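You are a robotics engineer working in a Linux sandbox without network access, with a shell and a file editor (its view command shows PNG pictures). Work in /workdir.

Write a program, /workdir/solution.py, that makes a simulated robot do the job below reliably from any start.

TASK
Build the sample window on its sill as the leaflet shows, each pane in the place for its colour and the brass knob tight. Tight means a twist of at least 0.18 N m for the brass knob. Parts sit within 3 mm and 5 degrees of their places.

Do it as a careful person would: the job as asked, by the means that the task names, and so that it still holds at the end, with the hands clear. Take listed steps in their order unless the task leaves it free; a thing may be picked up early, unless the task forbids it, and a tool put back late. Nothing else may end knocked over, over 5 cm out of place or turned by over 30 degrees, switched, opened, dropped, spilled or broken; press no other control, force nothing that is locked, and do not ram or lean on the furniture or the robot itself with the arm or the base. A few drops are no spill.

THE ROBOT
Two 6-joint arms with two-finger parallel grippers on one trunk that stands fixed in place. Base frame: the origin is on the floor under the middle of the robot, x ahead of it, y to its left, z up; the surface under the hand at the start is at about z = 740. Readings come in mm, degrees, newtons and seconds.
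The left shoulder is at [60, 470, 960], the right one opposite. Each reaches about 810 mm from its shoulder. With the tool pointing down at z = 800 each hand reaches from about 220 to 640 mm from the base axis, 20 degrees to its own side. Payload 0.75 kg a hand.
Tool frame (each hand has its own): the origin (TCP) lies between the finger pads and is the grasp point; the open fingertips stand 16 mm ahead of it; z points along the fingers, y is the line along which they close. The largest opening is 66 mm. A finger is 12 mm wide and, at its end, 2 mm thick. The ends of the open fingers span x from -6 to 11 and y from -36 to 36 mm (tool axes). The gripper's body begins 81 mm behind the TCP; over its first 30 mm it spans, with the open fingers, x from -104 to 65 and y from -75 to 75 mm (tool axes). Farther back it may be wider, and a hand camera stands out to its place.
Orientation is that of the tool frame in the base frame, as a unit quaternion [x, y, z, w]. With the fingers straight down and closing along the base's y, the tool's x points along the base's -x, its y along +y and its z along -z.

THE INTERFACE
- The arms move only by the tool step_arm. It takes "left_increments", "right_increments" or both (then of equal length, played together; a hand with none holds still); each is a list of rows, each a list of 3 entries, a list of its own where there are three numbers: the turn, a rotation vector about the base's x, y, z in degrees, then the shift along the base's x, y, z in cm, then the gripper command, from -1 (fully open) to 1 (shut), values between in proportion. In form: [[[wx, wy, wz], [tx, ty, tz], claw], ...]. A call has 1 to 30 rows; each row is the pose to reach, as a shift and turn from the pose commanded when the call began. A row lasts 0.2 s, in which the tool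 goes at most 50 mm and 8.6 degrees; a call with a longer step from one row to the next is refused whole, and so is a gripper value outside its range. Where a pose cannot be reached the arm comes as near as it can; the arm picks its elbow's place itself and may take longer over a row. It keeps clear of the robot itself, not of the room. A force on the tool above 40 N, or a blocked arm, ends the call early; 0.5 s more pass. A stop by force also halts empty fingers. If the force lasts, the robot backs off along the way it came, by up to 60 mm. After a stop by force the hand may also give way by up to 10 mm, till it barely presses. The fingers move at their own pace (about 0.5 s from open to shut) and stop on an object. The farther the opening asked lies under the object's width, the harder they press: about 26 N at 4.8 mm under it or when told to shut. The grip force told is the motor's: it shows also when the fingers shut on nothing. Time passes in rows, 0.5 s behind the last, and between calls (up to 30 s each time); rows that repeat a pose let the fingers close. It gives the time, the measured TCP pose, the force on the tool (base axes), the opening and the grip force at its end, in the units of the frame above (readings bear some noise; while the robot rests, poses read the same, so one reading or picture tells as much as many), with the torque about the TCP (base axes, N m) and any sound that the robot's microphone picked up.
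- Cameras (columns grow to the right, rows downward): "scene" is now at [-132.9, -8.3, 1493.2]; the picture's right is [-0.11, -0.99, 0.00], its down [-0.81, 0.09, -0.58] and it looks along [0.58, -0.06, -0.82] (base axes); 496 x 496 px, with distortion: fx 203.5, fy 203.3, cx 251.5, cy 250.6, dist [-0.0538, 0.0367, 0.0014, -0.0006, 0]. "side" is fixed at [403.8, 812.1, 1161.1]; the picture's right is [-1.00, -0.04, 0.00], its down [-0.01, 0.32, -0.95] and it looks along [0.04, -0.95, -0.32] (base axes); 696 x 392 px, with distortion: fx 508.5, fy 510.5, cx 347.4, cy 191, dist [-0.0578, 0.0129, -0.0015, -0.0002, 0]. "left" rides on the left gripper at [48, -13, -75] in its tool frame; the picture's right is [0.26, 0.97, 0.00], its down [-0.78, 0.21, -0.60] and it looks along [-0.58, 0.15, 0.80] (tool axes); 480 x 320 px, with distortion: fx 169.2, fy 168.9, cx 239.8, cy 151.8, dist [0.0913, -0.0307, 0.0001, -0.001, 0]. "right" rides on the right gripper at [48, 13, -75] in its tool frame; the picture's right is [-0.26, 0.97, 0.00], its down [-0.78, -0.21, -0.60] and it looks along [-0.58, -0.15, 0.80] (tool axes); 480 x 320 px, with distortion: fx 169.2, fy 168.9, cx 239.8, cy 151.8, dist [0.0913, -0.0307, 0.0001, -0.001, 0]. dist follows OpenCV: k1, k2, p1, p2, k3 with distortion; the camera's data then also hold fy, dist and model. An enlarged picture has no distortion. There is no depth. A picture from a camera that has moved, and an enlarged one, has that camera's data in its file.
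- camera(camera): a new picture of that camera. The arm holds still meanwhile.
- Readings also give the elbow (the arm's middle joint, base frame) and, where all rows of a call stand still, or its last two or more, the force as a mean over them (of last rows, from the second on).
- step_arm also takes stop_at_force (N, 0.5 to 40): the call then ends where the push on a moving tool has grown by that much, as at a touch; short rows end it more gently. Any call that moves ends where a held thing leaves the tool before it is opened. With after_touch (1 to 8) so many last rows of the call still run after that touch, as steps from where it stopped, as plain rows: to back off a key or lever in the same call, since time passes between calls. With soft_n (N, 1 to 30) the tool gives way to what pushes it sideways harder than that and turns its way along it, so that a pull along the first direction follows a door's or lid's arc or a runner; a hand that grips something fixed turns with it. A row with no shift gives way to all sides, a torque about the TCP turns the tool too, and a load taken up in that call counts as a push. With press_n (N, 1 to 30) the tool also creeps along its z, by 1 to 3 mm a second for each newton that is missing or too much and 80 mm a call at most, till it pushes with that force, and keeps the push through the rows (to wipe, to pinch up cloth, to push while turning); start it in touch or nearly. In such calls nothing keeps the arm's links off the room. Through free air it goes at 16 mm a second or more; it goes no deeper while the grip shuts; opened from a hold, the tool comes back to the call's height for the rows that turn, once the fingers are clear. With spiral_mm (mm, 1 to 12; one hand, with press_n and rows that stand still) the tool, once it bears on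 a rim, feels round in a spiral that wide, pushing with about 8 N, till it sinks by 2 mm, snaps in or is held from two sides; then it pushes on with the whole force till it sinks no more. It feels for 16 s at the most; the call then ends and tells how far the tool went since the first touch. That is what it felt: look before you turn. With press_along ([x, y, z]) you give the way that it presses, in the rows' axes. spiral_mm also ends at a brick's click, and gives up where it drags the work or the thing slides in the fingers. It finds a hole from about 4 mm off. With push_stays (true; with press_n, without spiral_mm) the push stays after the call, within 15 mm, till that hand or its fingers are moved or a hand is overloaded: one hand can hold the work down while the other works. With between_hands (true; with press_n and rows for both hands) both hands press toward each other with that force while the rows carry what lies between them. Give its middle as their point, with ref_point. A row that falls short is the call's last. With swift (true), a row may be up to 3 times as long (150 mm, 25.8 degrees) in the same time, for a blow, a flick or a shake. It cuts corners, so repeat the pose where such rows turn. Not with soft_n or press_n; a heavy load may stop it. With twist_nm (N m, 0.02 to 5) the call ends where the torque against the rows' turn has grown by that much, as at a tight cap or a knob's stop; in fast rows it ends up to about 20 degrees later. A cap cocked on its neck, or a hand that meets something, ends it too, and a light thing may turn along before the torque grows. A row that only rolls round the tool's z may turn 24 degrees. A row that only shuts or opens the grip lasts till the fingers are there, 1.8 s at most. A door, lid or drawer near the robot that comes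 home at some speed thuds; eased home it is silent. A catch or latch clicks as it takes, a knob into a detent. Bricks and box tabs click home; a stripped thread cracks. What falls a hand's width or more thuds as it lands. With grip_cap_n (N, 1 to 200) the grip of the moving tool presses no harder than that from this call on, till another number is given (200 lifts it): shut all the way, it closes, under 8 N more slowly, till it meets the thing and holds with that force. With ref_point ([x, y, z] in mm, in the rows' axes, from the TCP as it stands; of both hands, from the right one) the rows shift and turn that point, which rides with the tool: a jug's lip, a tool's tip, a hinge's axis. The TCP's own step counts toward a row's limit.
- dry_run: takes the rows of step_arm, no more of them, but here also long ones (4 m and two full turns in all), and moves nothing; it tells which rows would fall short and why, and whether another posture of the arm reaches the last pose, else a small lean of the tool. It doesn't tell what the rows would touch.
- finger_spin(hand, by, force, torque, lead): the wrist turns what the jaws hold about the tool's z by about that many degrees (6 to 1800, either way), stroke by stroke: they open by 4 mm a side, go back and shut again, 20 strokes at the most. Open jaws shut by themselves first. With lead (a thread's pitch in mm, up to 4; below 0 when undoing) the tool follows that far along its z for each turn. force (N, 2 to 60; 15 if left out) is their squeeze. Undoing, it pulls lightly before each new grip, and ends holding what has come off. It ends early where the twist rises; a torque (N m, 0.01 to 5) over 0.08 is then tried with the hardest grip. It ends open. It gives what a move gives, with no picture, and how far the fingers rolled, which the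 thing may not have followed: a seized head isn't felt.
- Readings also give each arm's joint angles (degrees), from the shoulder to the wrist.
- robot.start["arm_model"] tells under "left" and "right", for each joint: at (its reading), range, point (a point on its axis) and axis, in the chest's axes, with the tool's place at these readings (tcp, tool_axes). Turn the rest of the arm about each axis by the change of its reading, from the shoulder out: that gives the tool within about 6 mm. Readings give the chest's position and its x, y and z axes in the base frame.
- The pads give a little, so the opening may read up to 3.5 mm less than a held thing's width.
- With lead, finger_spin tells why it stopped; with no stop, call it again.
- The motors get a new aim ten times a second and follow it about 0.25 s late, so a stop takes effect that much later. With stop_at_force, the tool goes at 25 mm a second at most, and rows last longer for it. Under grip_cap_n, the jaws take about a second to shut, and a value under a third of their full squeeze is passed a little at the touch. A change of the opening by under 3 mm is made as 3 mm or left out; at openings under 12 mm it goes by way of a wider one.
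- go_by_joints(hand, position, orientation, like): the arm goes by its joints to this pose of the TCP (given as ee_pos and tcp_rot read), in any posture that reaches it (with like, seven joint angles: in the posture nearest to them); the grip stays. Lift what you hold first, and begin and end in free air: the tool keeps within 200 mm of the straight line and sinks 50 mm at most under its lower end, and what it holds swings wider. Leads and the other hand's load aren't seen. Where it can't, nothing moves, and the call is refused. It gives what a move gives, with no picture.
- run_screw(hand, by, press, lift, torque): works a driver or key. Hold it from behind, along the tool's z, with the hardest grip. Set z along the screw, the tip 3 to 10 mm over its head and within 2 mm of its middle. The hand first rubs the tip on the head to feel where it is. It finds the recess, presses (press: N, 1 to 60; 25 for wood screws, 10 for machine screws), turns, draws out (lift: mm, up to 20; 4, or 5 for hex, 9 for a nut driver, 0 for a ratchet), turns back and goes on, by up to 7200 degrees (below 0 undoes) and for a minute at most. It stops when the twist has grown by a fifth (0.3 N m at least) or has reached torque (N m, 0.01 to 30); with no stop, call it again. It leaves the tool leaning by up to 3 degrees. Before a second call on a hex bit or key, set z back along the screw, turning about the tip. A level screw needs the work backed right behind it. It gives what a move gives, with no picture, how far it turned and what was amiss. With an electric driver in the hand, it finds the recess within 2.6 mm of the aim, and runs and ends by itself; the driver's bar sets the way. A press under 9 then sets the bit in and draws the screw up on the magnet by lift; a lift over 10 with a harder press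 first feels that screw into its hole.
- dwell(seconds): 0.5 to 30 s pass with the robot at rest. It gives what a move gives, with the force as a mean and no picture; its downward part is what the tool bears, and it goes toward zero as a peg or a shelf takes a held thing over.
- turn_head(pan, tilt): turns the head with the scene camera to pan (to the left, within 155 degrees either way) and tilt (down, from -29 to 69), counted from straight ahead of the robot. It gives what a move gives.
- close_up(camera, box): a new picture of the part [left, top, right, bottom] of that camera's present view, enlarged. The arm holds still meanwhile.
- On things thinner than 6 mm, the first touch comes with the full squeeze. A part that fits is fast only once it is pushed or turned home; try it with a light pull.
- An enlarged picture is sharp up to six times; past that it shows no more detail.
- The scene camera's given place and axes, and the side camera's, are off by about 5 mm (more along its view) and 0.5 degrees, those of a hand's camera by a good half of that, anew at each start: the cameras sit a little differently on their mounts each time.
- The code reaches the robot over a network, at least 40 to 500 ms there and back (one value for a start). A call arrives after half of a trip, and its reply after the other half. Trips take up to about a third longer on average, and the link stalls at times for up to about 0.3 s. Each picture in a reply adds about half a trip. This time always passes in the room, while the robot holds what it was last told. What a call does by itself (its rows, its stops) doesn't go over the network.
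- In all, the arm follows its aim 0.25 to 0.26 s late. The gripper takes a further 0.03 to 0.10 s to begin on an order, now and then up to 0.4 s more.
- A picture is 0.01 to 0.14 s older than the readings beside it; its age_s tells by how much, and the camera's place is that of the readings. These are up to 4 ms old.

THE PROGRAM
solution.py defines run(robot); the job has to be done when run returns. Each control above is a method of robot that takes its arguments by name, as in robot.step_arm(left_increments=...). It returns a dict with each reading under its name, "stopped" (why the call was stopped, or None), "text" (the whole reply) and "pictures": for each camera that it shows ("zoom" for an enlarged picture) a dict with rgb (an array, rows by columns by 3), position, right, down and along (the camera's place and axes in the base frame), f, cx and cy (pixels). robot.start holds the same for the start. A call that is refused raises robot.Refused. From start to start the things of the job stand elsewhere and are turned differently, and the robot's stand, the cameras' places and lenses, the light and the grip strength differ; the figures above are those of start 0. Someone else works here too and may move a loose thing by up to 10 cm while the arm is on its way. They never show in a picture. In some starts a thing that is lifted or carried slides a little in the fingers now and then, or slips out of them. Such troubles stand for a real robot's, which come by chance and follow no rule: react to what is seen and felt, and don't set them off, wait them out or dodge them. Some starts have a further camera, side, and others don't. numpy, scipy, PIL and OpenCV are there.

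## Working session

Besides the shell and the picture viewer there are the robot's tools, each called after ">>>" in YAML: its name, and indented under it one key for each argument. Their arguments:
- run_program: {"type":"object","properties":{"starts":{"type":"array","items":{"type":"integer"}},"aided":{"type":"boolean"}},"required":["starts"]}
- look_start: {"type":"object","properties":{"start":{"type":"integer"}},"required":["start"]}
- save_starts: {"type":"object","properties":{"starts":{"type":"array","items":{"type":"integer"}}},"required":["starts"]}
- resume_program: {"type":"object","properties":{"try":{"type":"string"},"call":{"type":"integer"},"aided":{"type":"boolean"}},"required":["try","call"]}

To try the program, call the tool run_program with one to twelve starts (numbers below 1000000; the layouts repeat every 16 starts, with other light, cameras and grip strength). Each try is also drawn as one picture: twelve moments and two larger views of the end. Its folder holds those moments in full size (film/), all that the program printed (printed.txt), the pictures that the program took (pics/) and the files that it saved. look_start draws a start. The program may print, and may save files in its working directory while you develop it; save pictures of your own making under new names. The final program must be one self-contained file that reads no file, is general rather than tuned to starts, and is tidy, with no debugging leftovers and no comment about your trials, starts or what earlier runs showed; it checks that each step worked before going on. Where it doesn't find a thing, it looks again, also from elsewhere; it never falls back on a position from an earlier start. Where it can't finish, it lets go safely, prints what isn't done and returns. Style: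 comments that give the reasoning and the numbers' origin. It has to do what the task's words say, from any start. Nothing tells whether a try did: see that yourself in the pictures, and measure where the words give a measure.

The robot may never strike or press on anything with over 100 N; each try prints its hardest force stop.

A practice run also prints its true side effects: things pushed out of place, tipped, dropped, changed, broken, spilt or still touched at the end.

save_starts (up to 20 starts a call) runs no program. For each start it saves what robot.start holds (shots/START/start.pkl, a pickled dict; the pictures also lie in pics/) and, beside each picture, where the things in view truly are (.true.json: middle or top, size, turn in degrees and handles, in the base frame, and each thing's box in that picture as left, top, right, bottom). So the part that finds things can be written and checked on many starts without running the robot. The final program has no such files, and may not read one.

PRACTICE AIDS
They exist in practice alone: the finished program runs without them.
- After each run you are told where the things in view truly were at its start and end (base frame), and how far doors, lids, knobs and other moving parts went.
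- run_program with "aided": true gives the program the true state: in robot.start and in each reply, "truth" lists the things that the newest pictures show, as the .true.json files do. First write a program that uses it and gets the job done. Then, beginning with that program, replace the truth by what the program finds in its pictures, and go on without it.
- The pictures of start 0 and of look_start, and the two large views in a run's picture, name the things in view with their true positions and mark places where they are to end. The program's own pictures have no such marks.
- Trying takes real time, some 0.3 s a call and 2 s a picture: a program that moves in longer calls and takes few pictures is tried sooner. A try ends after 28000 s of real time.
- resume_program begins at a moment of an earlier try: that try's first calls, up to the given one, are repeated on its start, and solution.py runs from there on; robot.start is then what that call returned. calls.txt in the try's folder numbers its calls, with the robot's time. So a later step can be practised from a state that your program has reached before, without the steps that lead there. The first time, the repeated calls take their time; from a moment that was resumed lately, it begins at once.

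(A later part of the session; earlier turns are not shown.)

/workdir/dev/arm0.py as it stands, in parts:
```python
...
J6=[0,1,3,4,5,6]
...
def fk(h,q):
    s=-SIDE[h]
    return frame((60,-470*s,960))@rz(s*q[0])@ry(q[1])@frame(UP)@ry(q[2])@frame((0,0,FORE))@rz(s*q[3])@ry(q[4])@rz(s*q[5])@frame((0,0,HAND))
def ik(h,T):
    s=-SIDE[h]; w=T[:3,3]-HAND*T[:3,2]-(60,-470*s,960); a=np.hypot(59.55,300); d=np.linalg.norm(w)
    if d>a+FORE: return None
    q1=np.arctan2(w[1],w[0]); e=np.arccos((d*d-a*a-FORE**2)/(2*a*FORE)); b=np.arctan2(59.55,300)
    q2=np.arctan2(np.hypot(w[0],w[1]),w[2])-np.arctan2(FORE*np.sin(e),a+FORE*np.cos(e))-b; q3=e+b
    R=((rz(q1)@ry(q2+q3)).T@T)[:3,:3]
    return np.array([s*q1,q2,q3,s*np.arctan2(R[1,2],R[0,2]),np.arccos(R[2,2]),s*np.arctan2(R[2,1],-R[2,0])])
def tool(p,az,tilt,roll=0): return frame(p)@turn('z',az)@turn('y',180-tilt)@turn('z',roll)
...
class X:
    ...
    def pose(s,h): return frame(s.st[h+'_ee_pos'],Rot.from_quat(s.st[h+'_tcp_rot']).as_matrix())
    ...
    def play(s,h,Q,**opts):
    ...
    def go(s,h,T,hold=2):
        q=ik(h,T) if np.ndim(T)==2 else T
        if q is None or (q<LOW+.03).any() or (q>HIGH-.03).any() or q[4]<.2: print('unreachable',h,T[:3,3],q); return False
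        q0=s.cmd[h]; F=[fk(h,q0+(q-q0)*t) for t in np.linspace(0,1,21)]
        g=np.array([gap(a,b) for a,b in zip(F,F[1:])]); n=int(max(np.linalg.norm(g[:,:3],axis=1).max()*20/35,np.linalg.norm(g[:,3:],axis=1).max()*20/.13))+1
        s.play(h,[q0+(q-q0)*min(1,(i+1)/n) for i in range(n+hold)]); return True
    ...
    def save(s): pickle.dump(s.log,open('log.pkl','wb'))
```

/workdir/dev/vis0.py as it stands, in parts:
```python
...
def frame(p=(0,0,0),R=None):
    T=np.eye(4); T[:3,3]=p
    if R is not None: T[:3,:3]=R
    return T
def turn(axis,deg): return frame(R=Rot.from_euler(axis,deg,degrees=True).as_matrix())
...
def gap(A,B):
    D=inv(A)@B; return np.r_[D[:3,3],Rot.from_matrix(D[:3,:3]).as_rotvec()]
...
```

View /workdir/start0/pics/000_scene.png

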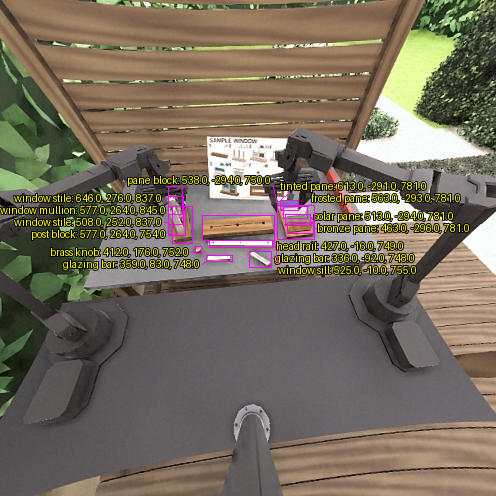

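View /workdir/start0/pics/000_side.png

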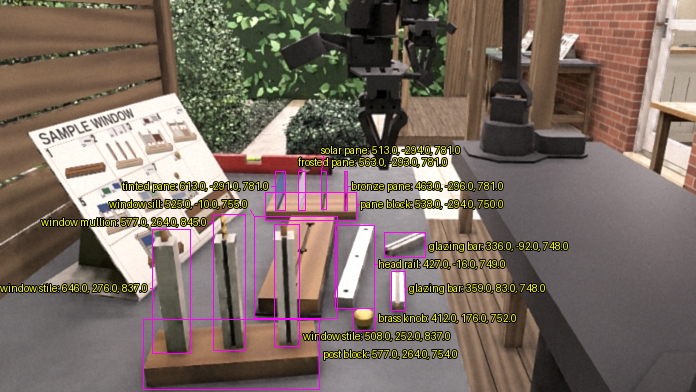

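```bash
cd /workdir; cat > /tmp/a.py <<'E'
import sys; sys.path.insert(0,'dev')
from geo import *
exec(open('dev/arm0.py').read())
L=pickle.load(open('runs/005_start0/log.pkl','rb'))
for i,e in enumerate(L):
    if e[0]=='joint':
        h=e[1]; r=e[3]; T=frame(r[h+'_ee_pos'],Rot.from_quat(r[h+'_tcp_rot']).as_matrix()); q=ik(h,T)
        print(h[0],r['clock'],np.degrees(e[2]-q),np.array(r[h+'_contact_force']))
print(L[-1][2]['text'])
print([ (i,e[1],e[2]) for i,e in enumerate(L) if e[0]=='pic' and e[3]=='hand'])
E
python3 /tmp/a.py; ls runs/005_start0/pics | head -100 | tr '\n' ' '
```

```text
l 57.0 [ 0.15 -0.42  0.42 -0.66 -1.43 -0.16] [-15.6   8.3  -1.3]
l 58.0 [ 0.29 -0.41  0.6  -0.64 -1.3   0.17] [-16.1   8.9  -3.5]
l 59.0 [ 0.44 -0.54  0.81 -0.76 -1.47  0.22] [-14.9   7.5  -2.6]
l 60.0 [ 0.4  -0.44  1.   -0.35 -1.3  -0.12] [-7.7  5.3  0.3]
l 61.1 [ 0.53 -0.34  1.16 -0.51 -1.03  0.1 ] [ 1.8 -1.3  4.5]
l 62.1 [ 0.6  -0.59  1.34 -0.54 -1.42  0.35] [-3.1  2.9  2.1]
l 63.1 [ 0.6  -0.58  1.35 -0.83 -1.37  0.14] [-4.1  2.2  2.2]
l 64.2 [ 0.41 -0.48  1.09 -0.48 -1.01 -0.1 ] [-0.3  0.6  3. ]
l 65.2 [ 0.44 -0.4   1.01 -0.79 -1.12  0.08] [-0.9  0.3  4.1]
l 66.2 [ 0.46 -0.35  1.1  -0.41 -1.12 -0.18] [-1.8  0.8  2.3]
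l 67.2 [ 0.42 -0.65  1.27 -0.22 -1.58 -0.29] [-7.3  4.7  0.1]
l 68.2 [ 0.26 -0.78  1.09 -0.64 -1.65 -0.36] [-7.1  3.9  0.4]
l 69.3 [ 0.19 -0.95  0.88 -0.89 -1.71 -0.2 ] [-10.3   4.6  -1.1]
l 70.3 [ 0.19 -1.25  1.12 -0.8  -2.1  -0.64] [-15.7   8.2  -4.3]
l 71.3 [ 0.25 -1.2   0.68 -0.66 -1.5  -0.11] [-5.   3.5 -1. ]
l 72.3 [ 0.21 -1.42  0.7  -1.01 -1.31 -0.21] [-2.6  0.7 -0.8]
l 73.4 [ 0.24 -1.59  1.07 -0.81 -1.75 -0.34] [-11.4   5.5  -5. ]
l 74.4 [ 0.35 -1.74  0.98 -0.65 -1.74 -0.13] [-2.9  2.1 -3. ]
l 75.4 [ 0.23 -1.89  1.05 -0.92 -1.83 -0.05] [-6.8  2.7 -3.6]
l 76.4 [ 0.26 -2.    0.92 -1.1  -1.54 -0.09] [ 5.4 -3.4 -0.7]
l 77.5 [ 0.19 -2.2   1.23 -0.69 -1.98 -0.41] [-9.   4.8 -6.6]
l 78.5 [ 0.21 -2.29  1.06 -0.86 -1.54 -0.32] [ 3.2 -1.8 -4. ]
l 79.5 [ 0.16 -2.36  0.84 -0.91 -1.64  0.  ] [ 3.5 -1.9 -2.6]
l 80.5 [ 0.14 -2.6   0.97 -0.79 -1.82 -0.38] [-1.5  1.3 -5.6]
l 81.5 [ 0.15 -2.65  0.91 -0.85 -1.83 -0.11] [-4.2  2.8 -6.8]
l 82.6 [ 0.16 -2.73  0.69 -0.91 -1.52 -0.18] [ 3.5 -1.5 -4.3]
l 83.6 [ 0.16 -3.    1.21 -0.7  -2.12 -0.23] [-4.   1.3 -6.8]
l 84.6 [ 0.34 -3.09  1.34 -0.84 -2.05 -0.12] [-4.   1.7 -8.2]
l 85.6 [ 0.2  -3.22  1.56 -0.62 -2.24 -0.2 ] [10.7 -4.5 -3.5]
l 86.7 [ 0.33 -3.25  1.3  -1.01 -1.98 -0.17] [ 9.9 -4.9 -3.1]
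l 87.7 [ 0.22 -3.31  1.48 -0.96 -2.31 -0.32] [-3.3  0.5 -7.4]
l 88.7 [ 0.41 -2.87  1.27 -0.65 -1.38  0.24] [ 24.5 -11.1   2.6]
l 89.7 [ 0.53 -2.66  1.4  -0.46 -1.42  0.15] [ 20.6 -10.7   1.5]
l 90.8 [ 0.59 -2.55  1.4  -0.58 -1.43  0.08] [15.1 -7.7  0.8]
l 91.8 [ 0.61 -2.34  1.47 -0.6  -1.72  0.4 ] [12.  -6.1  0.8]
l 92.8 [ 0.59 -2.15  1.41 -0.77 -1.36  0.38] [16.2 -6.9  3.1]
l 93.8 [ 0.49 -2.01  1.46 -0.46 -1.33  0.09] [13.9 -7.   2.8]
l 94.8 [ 0.41 -1.85  1.59 -0.75 -1.42  0.1 ] [13.6 -7.5  3.4]
l 95.9 [ 0.56 -1.62  1.05 -0.79 -1.32  0.35] [ 7.3 -4.7  1.3]
l 96.9 [ 0.49 -1.46  1.2  -0.43 -1.25  0.05] [12.6 -5.4  3.6]
l 97.9 [ 0.51 -1.31  1.3  -0.33 -1.41 -0.22] [ 4.9 -2.2  0.7]
l 101.5 [ 0.43 -1.34  1.33 -0.21 -1.55 -0.39] [ 2.6 -2.2  1.3]
l 105.1 [ 0.43 -1.31  1.21 -0.34 -1.53 -0.31] [ 2.4 -1.1  1.1]
l 108.8 [ 0.38 -1.27  1.12 -0.24 -1.41 -0.33] [ 1.6 -0.9  1.1]
l 112.4 [ 0.38 -1.37  1.26 -0.28 -1.59 -0.4 ] [ 1.1 -0.2 -0.4]
l 116.0 [ 0.36 -1.34  1.21 -0.28 -1.56 -0.4 ] [ 1.3 -0.7  0.1]
l 119.6 [ 0.34 -1.22  1.02 -0.3  -1.48 -0.37] [ 0.6 -0.3  0.2]
r 127.9 [ 0.56  0.87 -0.1  -1.08 -0.29  1.11] [2.4 1.  6.8]
r 128.9 [ 0.59  0.8  -0.08 -1.15 -0.18  1.45] [-0.9 -2.   3.8]
r 129.9 [ 0.63  0.95 -0.27 -1.    0.13  1.49] [2.8 0.9 3. ]
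r 130.9 [ 0.59  0.96 -0.17 -1.06 -0.01  1.38] [2.9 0.8 5. ]
r 132.0 [ 0.73  1.05 -0.17 -1.43 -0.08  1.62] [1.3 1.  4.4]
r 133.0 [ 0.59  0.76 -0.03 -0.98 -0.64  1.09] [-5.5 -4.1  2.7]
r 134.1 [ 0.69  0.86  0.05 -0.92 -0.29  1.23] [ 0.1 -0.7  3.9]
r 135.1 [ 0.6   0.91  0.09 -1.15 -0.37  1.31] [1.9 1.4 4.1]
r 136.1 [ 0.65  1.05 -0.2  -0.9   0.04  1.15] [2.5 1.2 4.7]
r 137.1 [ 0.72  0.97 -0.15 -1.17  0.08  1.42] [2.6 2.1 5. ]
r 138.2 [ 0.62  0.81  0.03 -0.96 -0.25  1.1 ] [ 0.4 -0.2  3.4]
r 139.2 [ 0.44  0.69 -0.23 -1.28 -0.33  1.05] [-0.4  0.3  4.3]
r 140.2 [ 0.41  0.5  -0.39 -1.22 -0.56  1.19] [-1.4 -0.1  1.8]
r 141.2 [ 0.32  0.34 -0.51 -1.26 -0.32  0.72] [0.2 0.7 1.3]
r 142.3 [ 0.35  0.22 -0.69 -1.3  -0.46  0.88] [-2.8 -1.1 -0.9]
r 143.3 [ 0.24  0.1  -0.85 -1.06 -0.66  0.68] [-7.  -4.9 -1.8]
r 144.3 [ 0.42 -0.12 -0.52 -1.33 -1.03  0.97] [-7.2 -5.  -3.2]
r 145.3 [ 0.3  -0.25 -0.67 -1.07 -0.64  0.93] [-4.  -2.5 -2.9]
r 146.3 [ 0.45 -0.38 -0.72 -1.18 -0.53  1.23] [-5.7 -4.6 -3.4]
r 147.4 [ 0.43 -0.57 -0.58 -1.31 -0.75  1.12] [-5.4 -3.7 -4.7]
r 148.4 [ 0.39 -0.68 -0.64 -1.4  -0.64  1.16] [-3.  -1.7 -5.2]
r 149.4 [ 0.51 -0.76 -0.71 -1.23 -0.57  1.07] [-2.8 -2.7 -5.3]
r 150.4 [ 0.38 -0.84 -0.86 -1.39 -0.61  1.12] [-3.7 -1.5 -6.1]
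r 151.5 [ 0.29 -1.1  -0.62 -1.34 -0.67  1.09] [-1.4 -1.  -4.8]
r 152.5 [ 0.27 -1.14 -0.76 -1.17 -0.57  0.94] [-1.  -1.5 -6.2]
r 153.5 [ 0.36 -1.3  -0.49 -1.43 -0.57  1.26] [-2.5 -1.9 -8. ]
r 154.5 [ 0.32 -1.39 -0.56 -1.33 -0.73  1.25] [ 0.5  0.  -6.4]
r 155.6 [ 0.34 -1.47 -0.42 -1.63 -0.55  0.91] [ 1.8  1.8 -7.3]
r 156.6 [ 0.37 -1.62 -0.29 -1.5  -1.07  1.1 ] [-1.  -0.3 -7.3]
r 157.6 [ 0.27 -1.48 -0.44 -1.51 -0.63  1.02] [ 2.4  2.1 -5.8]
r 158.6 [ 0.36 -1.52 -0.33 -1.79 -0.94  1.46] [-1.4 -1.  -7.7]
r 159.6 [ 0.57 -1.29 -0.19 -1.46 -0.38  1.56] [ 8.5  5.5 -3.1]
r 160.7 [ 0.59 -1.16 -0.03 -1.05 -0.33  1.27] [ 4.9  4.2 -3.5]
r 161.7 [ 0.78 -0.99  0.14 -1.48 -0.34  1.72] [11.5  8.2 -1.9]
r 162.7 [ 0.71 -0.83  0.23 -1.11 -0.46  1.36] [ 9.1  4.5 -1.4]
r 163.7 [ 0.49 -0.63  0.17 -1.26 -0.29  1.13] [ 7.3  6.2 -0.9]
r 164.8 [ 0.67 -0.53 -0.2  -1.4  -0.08  1.78] [ 8.7  4.9 -1.5]
r 165.8 [ 0.72 -0.35 -0.12 -1.52 -0.25  1.54] [ 2.1  2.3 -2.2]
r 166.8 [ 0.37 -0.2   0.02 -0.92 -0.21  0.78] [ 6.8  3.1 -0.4]
r 167.8 [ 0.47 -0.12  0.15 -0.96 -0.24  1.17] [6.2 3.8 1.3]
r 168.8 [ 0.45  0.12 -0.02 -1.14 -0.32  1.04] [3.1 2.7 1.7]
r 172.5 [ 0.47  0.17 -0.15 -1.31 -0.33  1.11] [1.3 1.4 0.4]
r 176.1 [ 0.41  0.14 -0.17 -1.2  -0.41  1.  ] [1.  0.5 0.3]
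r 179.7 [ 0.45  0.07 -0.13 -1.24 -0.51  1.06] [0.6 0.2 0.4]
r 183.3 [ 0.44  0.09 -0.2  -1.24 -0.45  1.05] [0.2 0.3 0.6]
r 186.9 [ 0.44  0.05 -0.15 -1.27 -0.58  1.06] [-0.2  0.6  0.4]
r 190.5 [ 0.44  0.05 -0.15 -1.27 -0.58  1.06] [-0.6 -0.8 -0.6]
clock: 194.8
left_ee_pos: [328.6, 619.5, 1062.2]
left_tcp_rot: [0.0, 1.0, -0.01, 0.001]
left_contact_force: [1.3, 0.9, -0.4]
left_mean force: [1.38, 1.25, -0.34]
left_moment: [-0.03, -0.02, 0.01]
left_grip_width: 0.0
left_gripper_force: 20.2
left_joint angles: [-29.8, -9.5, 0.0, 100.2, 1.0, 89.8, -29.9]
left_elbow: [68.0, 475.0, 1266.1]
right_ee_pos: [330.9, -620.0, 1052.8]
right_tcp_rot: [0.001, 1.0, 0.021, -0.014]
right_contact_force: [1.0, 1.4, -8.8]
right_mean force: [0.57, 0.38, -8.99]
right_moment: [-0.12, -0.31, -0.09]
right_grip_width: 66.1
right_gripper_force: 0.0
right_joint angles: [-29.8, -7.7, 0.0, 100.2, 1.3, 90.0, -29.8]
right_elbow: [76.0, -479.0, 1265.1]
right joints allow a turn about the tool's z of: [200.0, -140.0]
chest position: [0.1, 0.2, 960.1]
chest axes: [[1.0, 0.0, 0.0], [0.0, 1.0, 0.0], [0.0, 0.0, 1.0]]
head pan, tilt: [-6.4, 54.6]
[(29, 'side', [np.float64(151.66708278127004), 0, np.float64(591.66708278127), 248]), (30, 'side', [np.float64(270.75248893478397), np.float64(129.82276067868577), np.float64(470.75248893478397), np.float64(241.82276067868577)]), (31, 'left', [0, 0, 480, 320]), (34, 'side', [np.float64(151.66708278127004), 0, np.float64(591.66708278127), 248]), (35, 'side', [np.float64(270.75248893478397), np.float64(129.82276067868577), np.float64(470.75248893478397), np.float64(241.82276067868577)]), (36, 'left', [0, 0, 480, 320]), (39, 'side', [np.float64(151.66708278127004), 0, np.float64(591.66708278127), 248]), (40, 'side', [np.float64(270.75248893478397), np.float64(129.82276067868577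), np.float64(470.75248893478397), np.float64(241.82276067868577)]), (41, 'left', [0, 0, 480, 320]), (44, 'side', [np.float64(151.66708278127004), 0, np.float64(591.66708278127), 248]), (45, 'side', [np.float64(270.75248893478397), np.float64(129.82276067868577), np.float64(470.75248893478397), np.float64(241.82276067868577)]), (46, 'left', [0, 0, 480, 320]), (49, 'side', [np.float64(151.66708278127004), 0, np.float64(591.66708278127), 248]), (50, 'side', [np.float64(270.75248893478397), np.float64(129.82276067868577), np.float64(470.75248893478397), np.float64(241.82276067868577)]), (51, 'left', [0, 0, 480, 320]), (54, 'side', [np.float64(151.66708278127004), 0, np.float64(591.66708278127), 248]), (55, 'side', [np.float64(270.75248893478397), np.float64(129.82276067868577), np.float64(470.75248893478397), np.float64(241.82276067868577)]), (56, 'left', [0, 0, 480, 320])]
000_left.json 000_left.png 000_right.json 000_right.png 000_scene.json 000_scene.png 000_side.json 000_side.png 002_zoom.json 002_zoom.png 003_zoom.json 003_zoom.png 004_zoom.json 004_zoom.png 007_zoom.json 007_zoom.png 008_zoom.json 008_zoom.png 009_zoom.json 009_zoom.png 013_zoom.json 013_zoom.png 014_zoom.json 014_zoom.png 015_zoom.json 015_zoom.png 019_zoom.json 019_zoom.png 020_zoom.json 020_zoom.png 021_zoom.json 021_zoom.png 023_zoom.json 023_zoom.png 024_zoom.json 024_zoom.png 025_zoom.json 025_zoom.png 029_zoom.json 029_zoom.png 030_zoom.json 030_zoom.png 034_zoom.json 034_zoom.png 035_zoom.json 035_zoom.png 036_zoom.json 036_zoom.png 037_zoom.json 037_zoom.png 040_zoom.json 040_zoom.png 041_zoom.json 041_zoom.png 042_zoom.json 042_zoom.png 043_zoom.json 043_zoom.png 045_zoom.json 045_zoom.png 046_zoom.json 046_zoom.png 047_zoom.json 047_zoom.png 048_zoom.json 048_zoom.png 051_zoom.json 051_zoom.png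 052_zoom.json 052_zoom.png 053_zoom.json 053_zoom.png 054_zoom.json 054_zoom.png 056_zoom.json 056_zoom.png 057_zoom.json 057_zoom.png 059_zoom.json 059_zoom.png 060_zoom.json 060_zoom.png 062_zoom.json 062_zoom.png 063_zoom.json 063_zoom.png 064_zoom.json 064_zoom.png 065_zoom.json 065_zoom.png 
```

```bash
cd /workdir; cat > /tmp/a.py <<'E'
import sys; sys.path.insert(0,'dev')
from geo import *
exec(open('dev/arm0.py').read())
L=pickle.load(open('runs/005_start0/log.pkl','rb'))
np.set_printoptions(precision=3)
for i,e in enumerate(L):
    if e[0]=='joint' and e[1]=='left':
        h=e[1]; r=e[3]; T=frame(r[h+'_ee_pos'],Rot.from_quat(r[h+'_tcp_rot']).as_matrix()); q=ik(h,T)
        qj=np.radians(np.array(r[h+'_joint angles'])[J6]); g=gap(fk(h,qj),T)
        print(h[0],r['clock'],np.degrees(e[2]-qj).round(2),g[:3].round(2),np.degrees(g[3:]).round(2),r[h+'_ee_pos'],r[h+'_tcp_rot'])
print({k:v for k,v in L[-1][2].items() if k!='text'})
p=[e for e in L if e[0]=='pic'][3][4]; print({k:v for k,v in p.items() if k!='rgb'})
E
python3 /tmp/a.py; cat runs/005_start0/pics/003_zoom.json
```

```text
l 57.0 [ 0.17 -0.38  0.48 -0.54 -1.37 -0.2 ] [ 0.05 -0.61  0.6 ] [ 0.17 -0.04 -0.04] [496.7, 100.2, 999.1] [0.664, 0.664, -0.252, 0.233]
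l 58.0 [ 0.32 -0.43  0.63 -0.56 -1.39  0.17] [-0.52 -0.12  0.16] [-0.03 -0.09 -0.02] [495.6, 99.4, 998.4] [0.663, 0.664, -0.256, 0.231]
l 59.0 [ 0.47 -0.58  0.88 -0.69 -1.52  0.25] [-0.32 -0.32  0.14] [ 0.01 -0.07 -0.05] [493.7, 98.6, 996.7] [0.661, 0.666, -0.263, 0.226]
l 60.0 [ 0.42 -0.43  1.03 -0.41 -1.34 -0.08] [ 0.19 -0.04  0.34] [-0.02  0.06 -0.02] [491.9, 97.3, 996.3] [0.658, 0.668, -0.265, 0.222]
l 61.1 [ 0.57 -0.28  1.08 -0.54 -0.97  0.2 ] [-0.14 -0.17  0.4 ] [ 0.06  0.04 -0.04] [491.0, 96.0, 996.9] [0.656, 0.669, -0.27, 0.222]
l 62.1 [ 0.52 -0.53  1.23 -0.46 -1.29  0.37] [ 0.06  0.3  -0.38] [ 0.06 -0.05 -0.07] [487.8, 95.0, 993.7] [0.656, 0.669, -0.277, 0.214]
l 63.1 [ 0.57 -0.58  1.28 -0.69 -1.32  0.15] [-0.58  0.   -0.42] [ 0.04 -0.14 -0.04] [484.8, 92.9, 992.7] [0.651, 0.671, -0.285, 0.209]
l 64.2 [ 0.42 -0.43  0.93 -0.51 -0.94 -0.08] [-0.41  0.16 -0.16] [-0.01  0.    0.06] [481.3, 91.0, 989.8] [0.649, 0.674, -0.288, 0.203]
l 65.2 [ 0.47 -0.48  1.08 -0.74 -1.17  0.2 ] [-0.57 -0.43 -0.14] [-0.01 -0.07 -0.09] [477.6, 89.3, 989.1] [0.647, 0.674, -0.296, 0.198]
l 66.2 [ 0.42 -0.33  1.03 -0.46 -1.09 -0.13] [ 0.12  0.42 -0.34] [-0.05  0.02 -0.03] [475.4, 88.9, 987.6] [0.645, 0.677, -0.299, 0.192]
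l 67.2 [ 0.37 -0.58  1.18 -0.29 -1.52 -0.15] [ 0.39  0.49 -0.11] [-0.01  0.06 -0.13] [471.4, 87.8, 983.6] [0.644, 0.678, -0.305, 0.181]
l 68.2 [ 0.22 -0.83  1.03 -0.66 -1.69 -0.33] [-0.38  0.42 -0.76] [-0.13 -0.05  0.01] [472.2, 87.4, 983.7] [0.645, 0.677, -0.304, 0.184]
l 69.3 [ 0.17 -0.98  0.98 -0.74 -1.87 -0.2 ] [-0.23  0.15  0.09] [-0.06 -0.16 -0.1 ] [473.7, 88.0, 983.0] [0.647, 0.675, -0.301, 0.187]
l 70.3 [ 0.12 -1.13  0.93 -0.71 -1.94 -0.58] [-0.05  0.4  -0.22] [ 0.09 -0.06 -0.09] [476.3, 89.5, 982.9] [0.648, 0.676, -0.297, 0.188]
l 71.3 [ 0.27 -1.28  0.88 -0.59 -1.62 -0.15] [ 0.12 -0.42  0.27] [ 0.01 -0.05 -0.05] [480.5, 91.8, 982.3] [0.651, 0.674, -0.288, 0.196]
l 72.3 [ 0.22 -1.43  0.73 -0.96 -1.39 -0.13] [-0.21  0.09  0.1 ] [-0.05 -0.06 -0.11] [483.7, 91.8, 982.8] [0.651, 0.674, -0.285, 0.202]
l 73.4 [ 0.27 -1.58  1.08 -0.74 -1.77 -0.4 ] [-0.35 -0.28  0.32] [ 0.04 -0.06  0.05] [486.7, 93.6, 984.5] [0.654, 0.672, -0.279, 0.205]
l 74.4 [ 0.32 -1.73  1.03 -0.51 -1.74 -0.18] [ 0.07 -0.08  0.12] [ 0.07 -0.1  -0.06] [490.4, 96.4, 983.9] [0.657, 0.671, -0.272, 0.209]
l 75.4 [ 0.17 -1.88  1.08 -0.79 -1.92 -0.15] [-0.02  0.44 -0.13] [-0.06 -0.14 -0.01] [492.3, 96.2, 985.2] [0.66, 0.669, -0.269, 0.214]
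l 76.4 [ 0.22 -2.03  0.93 -1.06 -1.59 -0.13] [-0.1   0.3  -0.37] [-0.07 -0.06  0.01] [495.9, 97.4, 985.6] [0.66, 0.669, -0.264, 0.22]
l 77.5 [ 0.17 -2.18  1.18 -0.74 -1.97 -0.4 ] [ 0.14  0.31 -0.15] [-0.04  0.03  0.01] [498.4, 99.2, 986.3] [0.663, 0.668, -0.257, 0.221]
l 78.5 [ 0.22 -2.33  1.13 -0.71 -1.54 -0.28] [-0.38 -0.43  0.03] [ 0.07 -0.11 -0.11] [502.3, 100.3, 986.8] [0.663, 0.667, -0.251, 0.228]
l 79.5 [ 0.17 -2.48  0.98 -0.89 -1.82  0.05] [-0.35 -0.   -0.32] [-0.14 -0.07 -0.06] [503.9, 101.7, 986.7] [0.667, 0.664, -0.246, 0.231]
l 80.5 [ 0.12 -2.53  0.83 -0.86 -1.69 -0.23] [ 0.12  0.15 -0.03] [ 0.05  0.07 -0.1 ] [506.7, 103.2, 986.7] [0.668, 0.665, -0.241, 0.233]
l 81.5 [ 0.17 -2.68  0.98 -0.84 -1.87 -0.1 ] [-0.07 -0.27  0.15] [ 0.01 -0.01 -0.01] [509.5, 104.8, 987.9] [0.671, 0.662, -0.235, 0.238]
l 82.6 [ 0.12 -2.83  0.93 -0.71 -1.74 -0.28] [ 0.03  0.04 -0.04] [-0.09 -0.17 -0.09] [512.9, 106.4, 988.0] [0.671, 0.662, -0.229, 0.243]
l 83.6 [ 0.17 -2.98  1.18 -0.69 -2.12 -0.25] [-0.17 -0.    0.06] [ 0.   -0.01  0.04] [515.7, 108.1, 989.8] [0.675, 0.659, -0.223, 0.245]
l 84.6 [ 0.32 -3.13  1.33 -0.66 -2.09 -0.23] [-0.83  0.15 -0.49] [-0.05 -0.2   0.05] [520.3, 110.5, 992.1] [0.676, 0.658, -0.217, 0.252]
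l 85.6 [ 0.17 -3.18  1.48 -0.64 -2.27 -0.1 ] [ 0.04  0.51 -0.1 ] [-0.07 -0.01 -0.09] [522.6, 111.3, 993.6] [0.679, 0.655, -0.21, 0.255]
l 86.7 [ 0.32 -3.33  1.43 -1.01 -2.04 -0.08] [ 0.16 -0.13 -0.21] [-0.03  0.01 -0.12] [526.1, 113.3, 994.7] [0.678, 0.655, -0.206, 0.261]
l 87.7 [ 0.27 -3.38  1.58 -0.89 -2.42 -0.25] [-0.65 -0.34  0.05] [-0.04 -0.08 -0.06] [527.8, 114.1, 997.0] [0.681, 0.653, -0.201, 0.264]
l 88.7 [ 0.42 -2.83  1.33 -0.51 -1.34  0.22] [ 0.06 -0.55  0.61] [ 0.15 -0.07 -0.09] [528.6, 114.5, 998.2] [0.68, 0.653, -0.199, 0.268]
l 89.7 [ 0.57 -2.68  1.38 -0.44 -1.37  0.2 ] [-0.54 -0.35 -0.11] [ 0.05 -0.03 -0.  ] [526.8, 114.2, 998.7] [0.678, 0.655, -0.203, 0.265]
l 90.8 [ 0.52 -2.53  1.33 -0.46 -1.29  0.07] [-0.03  0.05 -0.37] [ 0.09 -0.08 -0.07] [524.0, 112.7, 997.8] [0.675, 0.657, -0.21, 0.261]
l 91.8 [ 0.57 -2.28  1.48 -0.59 -1.62  0.45] [ 0.67 -0.12  0.27] [ 0.12  0.05 -0.12] [520.4, 111.4, 998.2] [0.676, 0.656, -0.216, 0.257]
l 92.8 [ 0.62 -2.13  1.43 -0.71 -1.34  0.42] [-0.13 -0.35  0.38] [ 0.08 -0.03 -0.07] [518.1, 109.1, 998.2] [0.673, 0.658, -0.222, 0.256]
l 93.8 [ 0.47 -1.98  1.48 -0.34 -1.37 -0.  ] [-0.11  0.06  0.2 ] [ 0.01 -0.1   0.01] [515.0, 107.3, 997.4] [0.671, 0.66, -0.226, 0.251]
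l 94.8 [ 0.42 -1.83  1.53 -0.66 -1.39  0.17] [-0.47 -0.04 -0.01] [ 0.02 -0.08 -0.07] [511.3, 104.4, 998.2] [0.669, 0.66, -0.234, 0.248]
l 95.9 [ 0.57 -1.68  1.08 -0.69 -1.32  0.35] [-0.6  -0.33 -0.29] [ 0.02 -0.1  -0.01] [507.9, 104.7, 995.3] [0.667, 0.662, -0.24, 0.242]
l 96.9 [ 0.52 -1.53  1.23 -0.41 -1.34  0.12] [-0.61 -0.03 -0.25] [-0.09 -0.06 -0.03] [505.5, 103.2, 995.2] [0.665, 0.664, -0.243, 0.238]
l 97.9 [ 0.47 -1.28  1.38 -0.24 -1.47 -0.3 ] [0.48 0.18 0.34] [ 0.02 -0.05 -0.05] [502.5, 102.1, 995.1] [0.663, 0.667, -0.249, 0.233]
l 101.5 [ 0.47 -1.28  1.28 -0.24 -1.47 -0.3 ] [-0.01 -0.34  0.47] [ 0.1   0.05 -0.05] [501.7, 101.8, 994.7] [0.663, 0.667, -0.249, 0.231]
l 105.1 [ 0.37 -1.28  1.18 -0.24 -1.47 -0.3 ] [ 0.11  0.18 -0.19] [ 0.05 -0.07 -0.09] [501.3, 101.7, 994.5] [0.663, 0.667, -0.25, 0.231]
l 108.8 [ 0.37 -1.28  1.18 -0.24 -1.57 -0.3 ] [0.12 0.42 0.11] [-0.13 -0.03 -0.07] [501.2, 101.6, 994.2] [0.663, 0.667, -0.249, 0.231]
l 112.4 [ 0.37 -1.28  1.18 -0.24 -1.57 -0.3 ] [0.03 0.23 0.32] [ 0.03 -0.03 -0.12] [501.0, 101.4, 994.1] [0.663, 0.667, -0.25, 0.23]
l 116.0 [ 0.37 -1.28  1.18 -0.34 -1.57 -0.3 ] [0.26 0.13 0.39] [-0.    0.06 -0.08] [500.8, 101.3, 994.1] [0.663, 0.667, -0.25, 0.23]
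l 119.6 [ 0.37 -1.28  1.18 -0.34 -1.57 -0.3 ] [ 0.35 -0.37  0.33] [-0.    0.06 -0.08] [500.3, 101.4, 994.1] [0.663, 0.667, -0.25, 0.23]
{'stopped': None, 'clock': 194.8, 'left_ee_pos': [328.6, 619.5, 1062.2], 'left_tcp_rot': [0.0, 1.0, -0.01, 0.001], 'left_contact_force': [1.3, 0.9, -0.4], 'left_mean force': [1.38, 1.25, -0.34], 'left_moment': [-0.03, -0.02, 0.01], 'left_grip_width': 0.0, 'left_gripper_force': 20.2, 'left_joint angles': [-29.8, -9.5, 0.0, 100.2, 1.0, 89.8, -29.9], 'left_elbow': [68.0, 475.0, 1266.1], 'right_ee_pos': [330.9, -620.0, 1052.8], 'right_tcp_rot': [0.001, 1.0, 0.021, -0.014], 'right_contact_force': [1.0, 1.4, -8.8], 'right_mean force': [0.57, 0.38, -8.99], 'right_moment': [-0.12, -0.31, -0.09], 'right_grip_width': 66.1, 'right_gripper_force': 0.0, 'right_joint angles': [-29.8, -7.7, 0.0, 100.2, 1.3, 90.0, -29.8], 'right_elbow': [76.0, -479.0, 1265.1], "right joints allow a turn about the tool's z of": [200.0, -140.0], 'chest position': [0.1, 0.2, 960.1], 'chest axes': [[1.0, 0.0, 0.0], [0.0, 1.0, 0.0], [0.0, 0.0, 1.0]], 'head pan, tilt': [-6.4, 54.6]}
{'position': array([ 520. ,  423.8, 1003. ]), 'right': array([ 0.958,  0.186, -0.217]), 'down': array([ 0.255, -0.208,  0.945]), 'along': array([ 0.13 , -0.96 , -0.246]), 'f': 168.1, 'cx': 236.9, 'cy': 149.2, 'age_s': 0.042}
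{"position": [493.8, 305.8, 1066.1], "right": [0.7088, 0.7051, -0.0192], "down": [0.5739, -0.5605, 0.597], "along": [0.4102, -0.4342, -0.802], "f": 690.2, "cx": 361.3, "cy": 401.5, "age_s": 0.041}
```

```bash
cd /workdir; cat > /tmp/a.py <<'E'
import sys; sys.path.insert(0,'dev')
from geo import *
exec(open('dev/arm0.py').read())
L=pickle.load(open('runs/005_start0/log.pkl','rb'))
np.set_printoptions(precision=2)
for hh in ('left','right'):
  prev=None
  for i,e in enumerate(L):
    if e[0]=='joint' and e[1]==hh:
        h=e[1]; r=e[3]; T=frame(r[h+'_ee_pos'],Rot.from_quat(r[h+'_tcp_rot']).as_matrix()); 
        qj=np.radians(np.array(r[h+'_joint angles'])[J6]); C=fk(h,e[2])
        w=lambda T:T[:3,3]-HAND*T[:3,2]
        print(h[0],r['clock'],(T-C)[:3,3],Rot.from_matrix(T[:3,:3]@C[:3,:3].T).as_rotvec(degrees=True), np.degrees(qj))
E
python3 /tmp/a.py; sed -n 60,75p runs/005_start0/calls.txt
```

```text
l 57.0 [-2.96  0.04 -1.1 ] [-0.13  1.45 -0.53] [ 28.6  30.9  65.7  38.4  68.  -71.3]
l 58.0 [-1.13  0.75  0.14] [-0.25  0.98 -0.57] [ 28.6  31.1  65.7  38.8  68.4 -71.3]
l 59.0 [-0.09  1.44  0.34] [-0.35  1.04 -0.54] [ 28.6  31.4  65.6  39.3  68.9 -71. ]
l 60.0 [1.06 1.6  1.81] [-0.17  0.69 -0.28] [ 28.8  31.4  65.6  39.4  69.1 -70.3]
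l 61.1 [3.12 1.75 4.25] [-0.53  0.2  -0.13] [ 28.8  31.4  65.7  39.9  69.1 -70.2]
l 62.1 [2.89 2.18 2.86] [-0.43  0.38 -0.5 ] [ 29.   31.8  65.7  40.2  69.8 -70. ]
l 63.1 [2.86 1.49 3.63] [-0.7   0.62 -0.26] [ 29.1  32.   65.8  40.8  70.2 -69.4]
l 64.2 [2.34 0.97 2.47] [-0.41  0.49 -0.09] [ 29.4  32.   66.3  41.   70.2 -68.8]
l 65.2 [1.63 0.64 3.48] [-0.68  0.59 -0.23] [ 29.5  32.2  66.3  41.6  70.8 -68.7]
l 66.2 [2.41 1.58 3.66] [-0.39  0.45 -0.07] [ 29.7  32.2  66.5  41.7  71.1 -68. ]
l 67.2 [1.41 1.81 1.3 ] [-0.02  0.86 -0.37] [ 29.9  32.6  66.5  41.9  71.9 -67.6]
l 68.2 [-0.79  0.08 -0.24] [-0.19  1.45 -0.45] [ 29.9  32.7  66.5  41.9  71.7 -67.8]
l 69.3 [-2.27 -0.66 -2.62] [-0.21  1.83 -0.64] [ 29.8  32.7  66.4  41.6  71.5 -68.3]
l 70.3 [-2.66 -0.53 -4.43] [ 0.06  2.4  -0.56] [ 29.7  32.7  66.3  41.2  71.2 -68.3]
l 71.3 [-1.44  0.39 -6.77] [ 0.13  1.92 -0.52] [ 29.4  32.7  66.2  40.7  70.5 -69.1]
l 72.3 [-1.21 -1.02 -8.04] [-0.12  2.19 -0.31] [ 29.3  32.7  66.2  40.7  69.9 -69.5]
l 73.4 [-1.18 -0.65 -8.15] [ 0.09  2.32 -0.5 ] [ 29.1  32.7  65.7  40.1  69.9 -69.6]
l 74.4 [ -0.44   0.7  -10.59] [ 0.33  2.32 -0.55] [ 28.9  32.7  65.6  39.5  69.5 -70.2]
l 75.4 [ -1.49  -0.96 -11.16] [ 0.16  2.52 -0.75] [ 28.9  32.7  65.4  39.4  69.3 -70.6]
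l 76.4 [ -0.83  -1.25 -12.66] [ 0.04  2.64 -0.49] [ 28.7  32.7  65.4  39.3  68.6 -71. ]
l 77.5 [ -1.26  -0.96 -13.9 ] [ 0.49  2.88 -0.62] [ 28.6  32.7  65.   38.6  68.6 -71.1]
l 78.5 [ -0.28  -1.39 -15.37] [ 0.32  2.82 -0.38] [ 28.4  32.7  64.9  38.2  67.8 -71.6]
l 79.5 [ -1.6   -1.54 -17.47] [ 0.44  2.97 -0.73] [ 28.3  32.7  64.9  38.   67.7 -72.3]
l 80.5 [ -1.7   -1.61 -19.5 ] [ 0.65  3.4  -0.57] [ 28.2  32.6  64.9  37.6  67.2 -72.4]
l 81.5 [ -1.79  -1.6  -20.37] [ 0.65  3.35 -0.76] [ 28.   32.6  64.6  37.2  67.  -72.9]
l 82.6 [ -1.27  -1.61 -22.36] [ 0.64  3.47 -0.5 ] [ 27.9  32.6  64.5  36.7  66.5 -73.1]
l 83.6 [ -1.33  -1.54 -22.7 ] [ 0.9   3.62 -0.83] [ 27.7  32.6  64.1  36.3  66.5 -73.5]
l 84.6 [  0.42  -0.79 -22.56] [ 0.72  3.54 -0.67] [ 27.4  32.6  63.8  35.9  66.1 -73.9]
l 85.6 [ -0.12  -1.66 -23.25] [ 0.94  3.57 -0.88] [ 27.4  32.5  63.5  35.5  65.9 -74.4]
l 86.7 [  0.55  -1.35 -24.38] [ 0.64  3.79 -0.58] [ 27.1  32.5  63.4  35.5  65.3 -74.8]
l 87.7 [ -0.55  -2.26 -24.34] [ 0.73  4.   -0.77] [ 27.   32.4  63.1  35.   65.3 -75. ]
l 88.7 [  3.05  -0.15 -20.88] [ 0.64  2.61 -0.5 ] [ 27.   32.   63.5  35.   64.6 -75.1]
l 89.7 [  4.08   1.24 -18.15] [ 0.66  2.3  -0.35] [ 27.   32.   63.6  35.3  65.  -74.7]
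l 90.8 [  4.12   1.41 -16.86] [ 0.49  2.31 -0.25] [ 27.2  32.   63.8  35.7  65.3 -74.2]
l 91.8 [  3.37   1.76 -14.3 ] [ 0.46  2.06 -0.64] [ 27.3  31.9  63.8  36.2  66.  -74.2]
l 92.8 [  3.93   1.09 -12.16] [ 0.13  1.78 -0.43] [ 27.4  31.9  64.   36.7  66.1 -73.8]
l 93.8 [  3.71   0.9  -10.87] [ 0.28  1.62 -0.32] [ 27.7  31.9  64.1  36.7  66.5 -73. ]
l 94.8 [ 2.9  -0.41 -8.  ] [-0.07  1.55 -0.44] [ 27.9  31.9  64.2  37.4  66.9 -72.8]
l 95.9 [ 2.4   1.46 -8.87] [ 0.    1.62 -0.42] [ 27.9  31.9  64.8  37.8  67.2 -72.6]
l 96.9 [ 2.92  1.51 -6.97] [ 0.14  1.31 -0.26] [ 28.1  31.9  64.8  37.9  67.6 -72. ]
l 97.9 [ 2.84  1.94 -5.1 ] [ 0.16  1.33 -0.14] [ 28.3  31.8  64.8  38.1  68.1 -71.2]
l 101.5 [ 2.04  1.64 -5.5 ] [ 0.31  1.48 -0.19] [ 28.3  31.8  64.9  38.1  68.1 -71.2]
l 105.1 [ 1.64  1.54 -5.7 ] [ 0.23  1.56 -0.22] [ 28.4  31.8  65.   38.1  68.1 -71.2]
l 108.8 [ 1.54  1.44 -6.  ] [ 0.31  1.48 -0.19] [ 28.4  31.8  65.   38.1  68.2 -71.2]
l 112.4 [ 1.34  1.24 -6.1 ] [ 0.31  1.63 -0.25] [ 28.4  31.8  65.   38.1  68.2 -71.2]
l 116.0 [ 1.14  1.14 -6.1 ] [ 0.31  1.63 -0.25] [ 28.4  31.8  65.   38.2  68.2 -71.2]
l 119.6 [ 0.64  1.24 -6.1 ] [ 0.31  1.63 -0.25] [ 28.4  31.8  65.   38.2  68.2 -71.2]
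r 127.9 [ 0.24 -1.34  5.93] [0.92 0.07 0.05] [ 37.3  13.7 103.    2.6  52.9  -9. ]
r 128.9 [ 0.62 -1.04  5.63] [0.98 0.02 0.32] [ 37.5  14.  103.1   3.1  53.3  -9. ]
r 129.9 [ 1.22 -1.53  5.9 ] [ 1.05 -0.29  0.36] [ 37.6  14.  103.4   3.2  53.3  -8.6]
r 130.9 [ 1.03 -1.    6.43] [ 1.1  -0.21  0.28] [ 37.7  14.1 103.4   3.7  53.9  -8.3]
r 132.0 [ 0.95 -0.97  7.13] [ 1.37 -0.05  0.2 ] [ 37.8  14.1 103.7   4.4  54.2  -8. ]
r 133.0 [-0.11 -1.92  5.39] [0.69 0.35 0.06] [ 38.   14.6 103.7   4.5  55.1  -7.3]
r 134.1 [ 1.93 -1.55  6.62] [ 0.97 -0.12  0.1 ] [ 38.2  14.6 103.7   4.7  55.3  -6.8]
r 135.1 [ 1.18 -0.38  7.21] [ 1.15 -0.01  0.16] [ 38.3  14.7 103.9   5.3  55.6  -6.6]
r 136.1 [ 1.74 -1.29  6.86] [ 1.14 -0.33  0.05] [ 38.4  14.8 104.2   5.5  55.6  -6.2]
r 137.1 [ 1.91 -0.8   6.58] [ 1.34 -0.22  0.11] [ 38.5  15.  104.4   6.1  55.9  -6. ]
r 138.2 [ 1.59 -0.79  6.16] [ 1.03 -0.05  0.02] [ 38.8  15.3 104.4   6.2  56.5  -5.3]
r 139.2 [-1.39 -0.4   4.08] [ 0.95  0.49 -0.01] [ 38.8  15.3 104.5   6.2  56.4  -5.8]
r 140.2 [-3.06 -1.59  1.86] [0.55 0.9  0.21] [ 38.7  15.3 104.5   5.8  56.2  -6.2]
r 141.2 [-3.62 -1.18  0.11] [ 0.53  1.   -0.2 ] [ 38.6  15.3 104.5   5.4  55.5  -6.1]
r 142.3 [-4.87 -2.35 -1.68] [ 0.29  1.35 -0.09] [ 38.4  15.3 104.5   5.2  55.4  -6.7]
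r 143.3 [-6.41 -3.42 -3.51] [-0.17  1.62 -0.04] [ 38.4  15.3 104.4   4.5  55.3  -6.9]
r 144.3 [-5.75 -3.47 -3.67] [-0.15  1.95 -0.04] [ 38.1  15.3 104.1   4.4  55.1  -7.5]
r 145.3 [-5.57 -3.3  -5.37] [-0.28  1.72  0.14] [ 38.   15.3 104.    3.7  54.5  -7.8]
r 146.3 [-5.08 -3.93 -6.6 ] [-0.28  1.79  0.23] [ 37.7  15.3 103.9   3.5  54.   -8.5]
r 147.4 [-5.48 -3.64 -7.47] [-0.34  2.09  0.07] [ 37.6  15.3 103.7   3.2  53.7  -8.7]
r 148.4 [-5.86 -3.24 -8.57] [-0.33  2.17  0.12] [ 37.5  15.3 103.6   3.   53.2  -9.2]
r 149.4 [-5.23 -4.52 -9.71] [-0.5   2.16 -0.01] [ 37.2  15.2 103.4   2.4  52.9  -9.4]
r 150.4 [ -6.89  -4.1  -11.19] [-0.57  2.45  0.09] [ 37.2  15.2 103.4   2.2  52.6  -9.9]
r 151.5 [ -6.44  -3.06 -12.  ] [-0.64  2.48  0.17] [ 37.2  15.2 103.1   1.7  52.1 -10.2]
r 152.5 [ -6.67  -3.61 -13.14] [-0.8   2.47  0.13] [ 37.   15.2 103.    1.2  51.8 -10.4]
r 153.5 [ -5.49  -2.74 -13.12] [-0.61  2.49  0.24] [ 36.8  15.1 102.7   1.1  51.3 -11.1]
r 154.5 [ -6.29  -3.26 -14.34] [-0.87  2.69  0.31] [ 36.7  15.1 102.5   0.6  51.1 -11.5]
r 155.6 [ -5.47  -1.97 -14.19] [-0.45  2.7  -0.19] [ 36.5  15.1 102.2   0.5  50.7 -11.6]
r 156.6 [ -6.04  -3.07 -15.17] [-0.9   3.04  0.03] [ 36.3  15.  102.    0.2  50.7 -12.2]
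r 157.6 [ -5.79  -1.95 -14.69] [-0.64  2.7   0.06] [ 36.2  14.7 101.9  -0.2  49.9 -12.5]
r 158.6 [ -6.12  -2.22 -14.84] [-0.68  2.99  0.26] [ 36.   14.6 101.7  -0.5  49.8 -13.1]
r 159.6 [ -2.39  -2.55 -11.69] [-0.38  2.06  0.3 ] [ 36.   14.6 101.7  -0.5  49.6 -12.8]
r 160.7 [-0.74 -2.87 -9.67] [-0.41  1.62  0.18] [ 36.   14.6 101.7  -0.3  50.  -12.4]
r 161.7 [ 0.33 -2.47 -7.29] [0.02 1.51 0.24] [ 36.1  14.6 101.7   0.4  50.3 -12.3]
r 162.7 [ 0.71 -2.66 -5.64] [-0.09  1.27  0.12] [ 36.3  14.5 101.8   0.5  50.8 -11.7]
r 163.7 [-0.19 -0.64 -4.12] [0.26 1.12 0.06] [ 36.7  14.5 101.9   0.9  51.1 -11. ]
r 164.8 [-0.67 -2.21 -5.14] [0.23 1.16 0.44] [ 36.7  14.5 102.5   1.3  51.2 -11.1]
r 165.8 [-0.64 -2.16 -3.4 ] [0.42 1.18 0.11] [ 36.7  14.5 102.6   1.9  51.8 -10.7]
r 166.8 [-0.39 -0.7  -1.49] [ 0.31  0.7  -0.02] [ 37.2  14.5 102.6   1.7  52.1  -9.6]
r 167.8 [ 0.57 -0.72 -0.21] [0.4  0.54 0.25] [ 37.3  14.5 102.7   2.2  52.4  -9.6]
r 168.8 [-0.66 -0.74  0.73] [0.55 0.66 0.07] [ 37.4  14.5 102.9   2.8  53.   -9.2]
r 172.5 [-1.46 -0.94  0.43] [0.61 0.82 0.04] [ 37.4  14.5 102.9   2.8  53.1  -9.2]
r 176.1 [-1.86 -1.14  0.03] [0.46 0.88 0.03] [ 37.4  14.5 103.    2.8  53.1  -9.2]
r 179.7 [-1.86 -1.34 -0.27] [0.42 0.98 0.03] [ 37.4  14.5 103.    2.8  53.1  -9.2]
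r 183.3 [-2.06 -1.44 -0.47] [0.42 0.98 0.03] [ 37.4  14.5 103.1   2.8  53.1  -9.2]
r 186.9 [-2.26 -1.44 -0.57] [0.37 1.09 0.04] [ 37.4  14.5 103.1   2.8  53.2  -9.2]
r 190.5 [-2.26 -1.44 -0.57] [0.37 1.09 0.04] [ 37.4  14.5 103.1   2.8  53.2  -9.2]
60 57.0 s step_arm
61 58.0 s step_arm
62 59.0 s step_arm
63 60.0 s step_arm
64 61.1 s step_arm
65 62.1 s step_arm
66 63.1 s step_arm
67 64.2 s step_arm
68 65.2 s step_arm
69 66.2 s step_arm
70 67.2 s step_arm
71 68.2 s step_arm
72 69.3 s step_arm
73 70.3 s step_arm
74 71.3 s step_arm
75 72.3 s step_arm
```

```bash
cd /workdir; cat dev/vis0.py dev/arm0.py > solution.py; cat >> solution.py <<'E'
def run(robot):
    np.set_printoptions(precision=2,suppress=True,linewidth=200)
    x=X(robot); h='left'
    T=tool([480,150,1000],-90,30)
    r=robot.go_by_joints(hand=h,position=T[:3,3].tolist(),orientation=Rot.from_matrix(T[:3,:3]).as_quat().tolist()); x.st.update(r)
    print(r['text'])
    x.cmd[h]=ik(h,T)
    def show(tag):
        C=fk(h,x.cmd[h]); T=x.pose(h); qj=np.radians(np.array(x.st[h+'_joint angles'])[J6])
        print(tag,x.st['clock'],(T-C)[:3,3],Rot.from_matrix(T[:3,:3]@C[:3,:3].T).as_rotvec(degrees=True),np.degrees(x.cmd[h]-qj))
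    def wait(t=30):
        x.st.update(robot.dwell(seconds=t)); show('  dwell')
    import time
    show('gbj'); t0=time.time(); wait(); wait(); print('real',time.time()-t0)
    for i in range(5):
        x.play(h,[x.cmd[h]]); show('zero')
    wait()
    for i in range(8):
        T=frame((0,.3,0))@T; x.play(h,[ik(h,T)]); show('y.3'); wait()
    for i in range(6):
        T=T@turn('z',.15); x.play(h,[ik(h,T)]); show('rz'); wait()
    for i in range(6):
        T=frame((0,3*(-1)**i,0))@T; x.play(h,[ik(h,T)]*3); show('y3'); wait()
    for i in range(6):
        T2=frame((0,5,0))@T; x.play(h,[ik(h,T2)]*3+[ik(h,T)]*3); show('back'); wait()
    for P,az,t in (([350,300,850],-45,0),([550,0,900],-90,60),([600,350,1050],0,40),([300,0,820],-60,30)):
        P=np.array(P)+[0,0,0 if P[2]>1000 else 150]
        x.go(h,tool(P,az,t)); show('go'); wait(); wait()
    x.save()
E
echo ok
```

```text
ok
```

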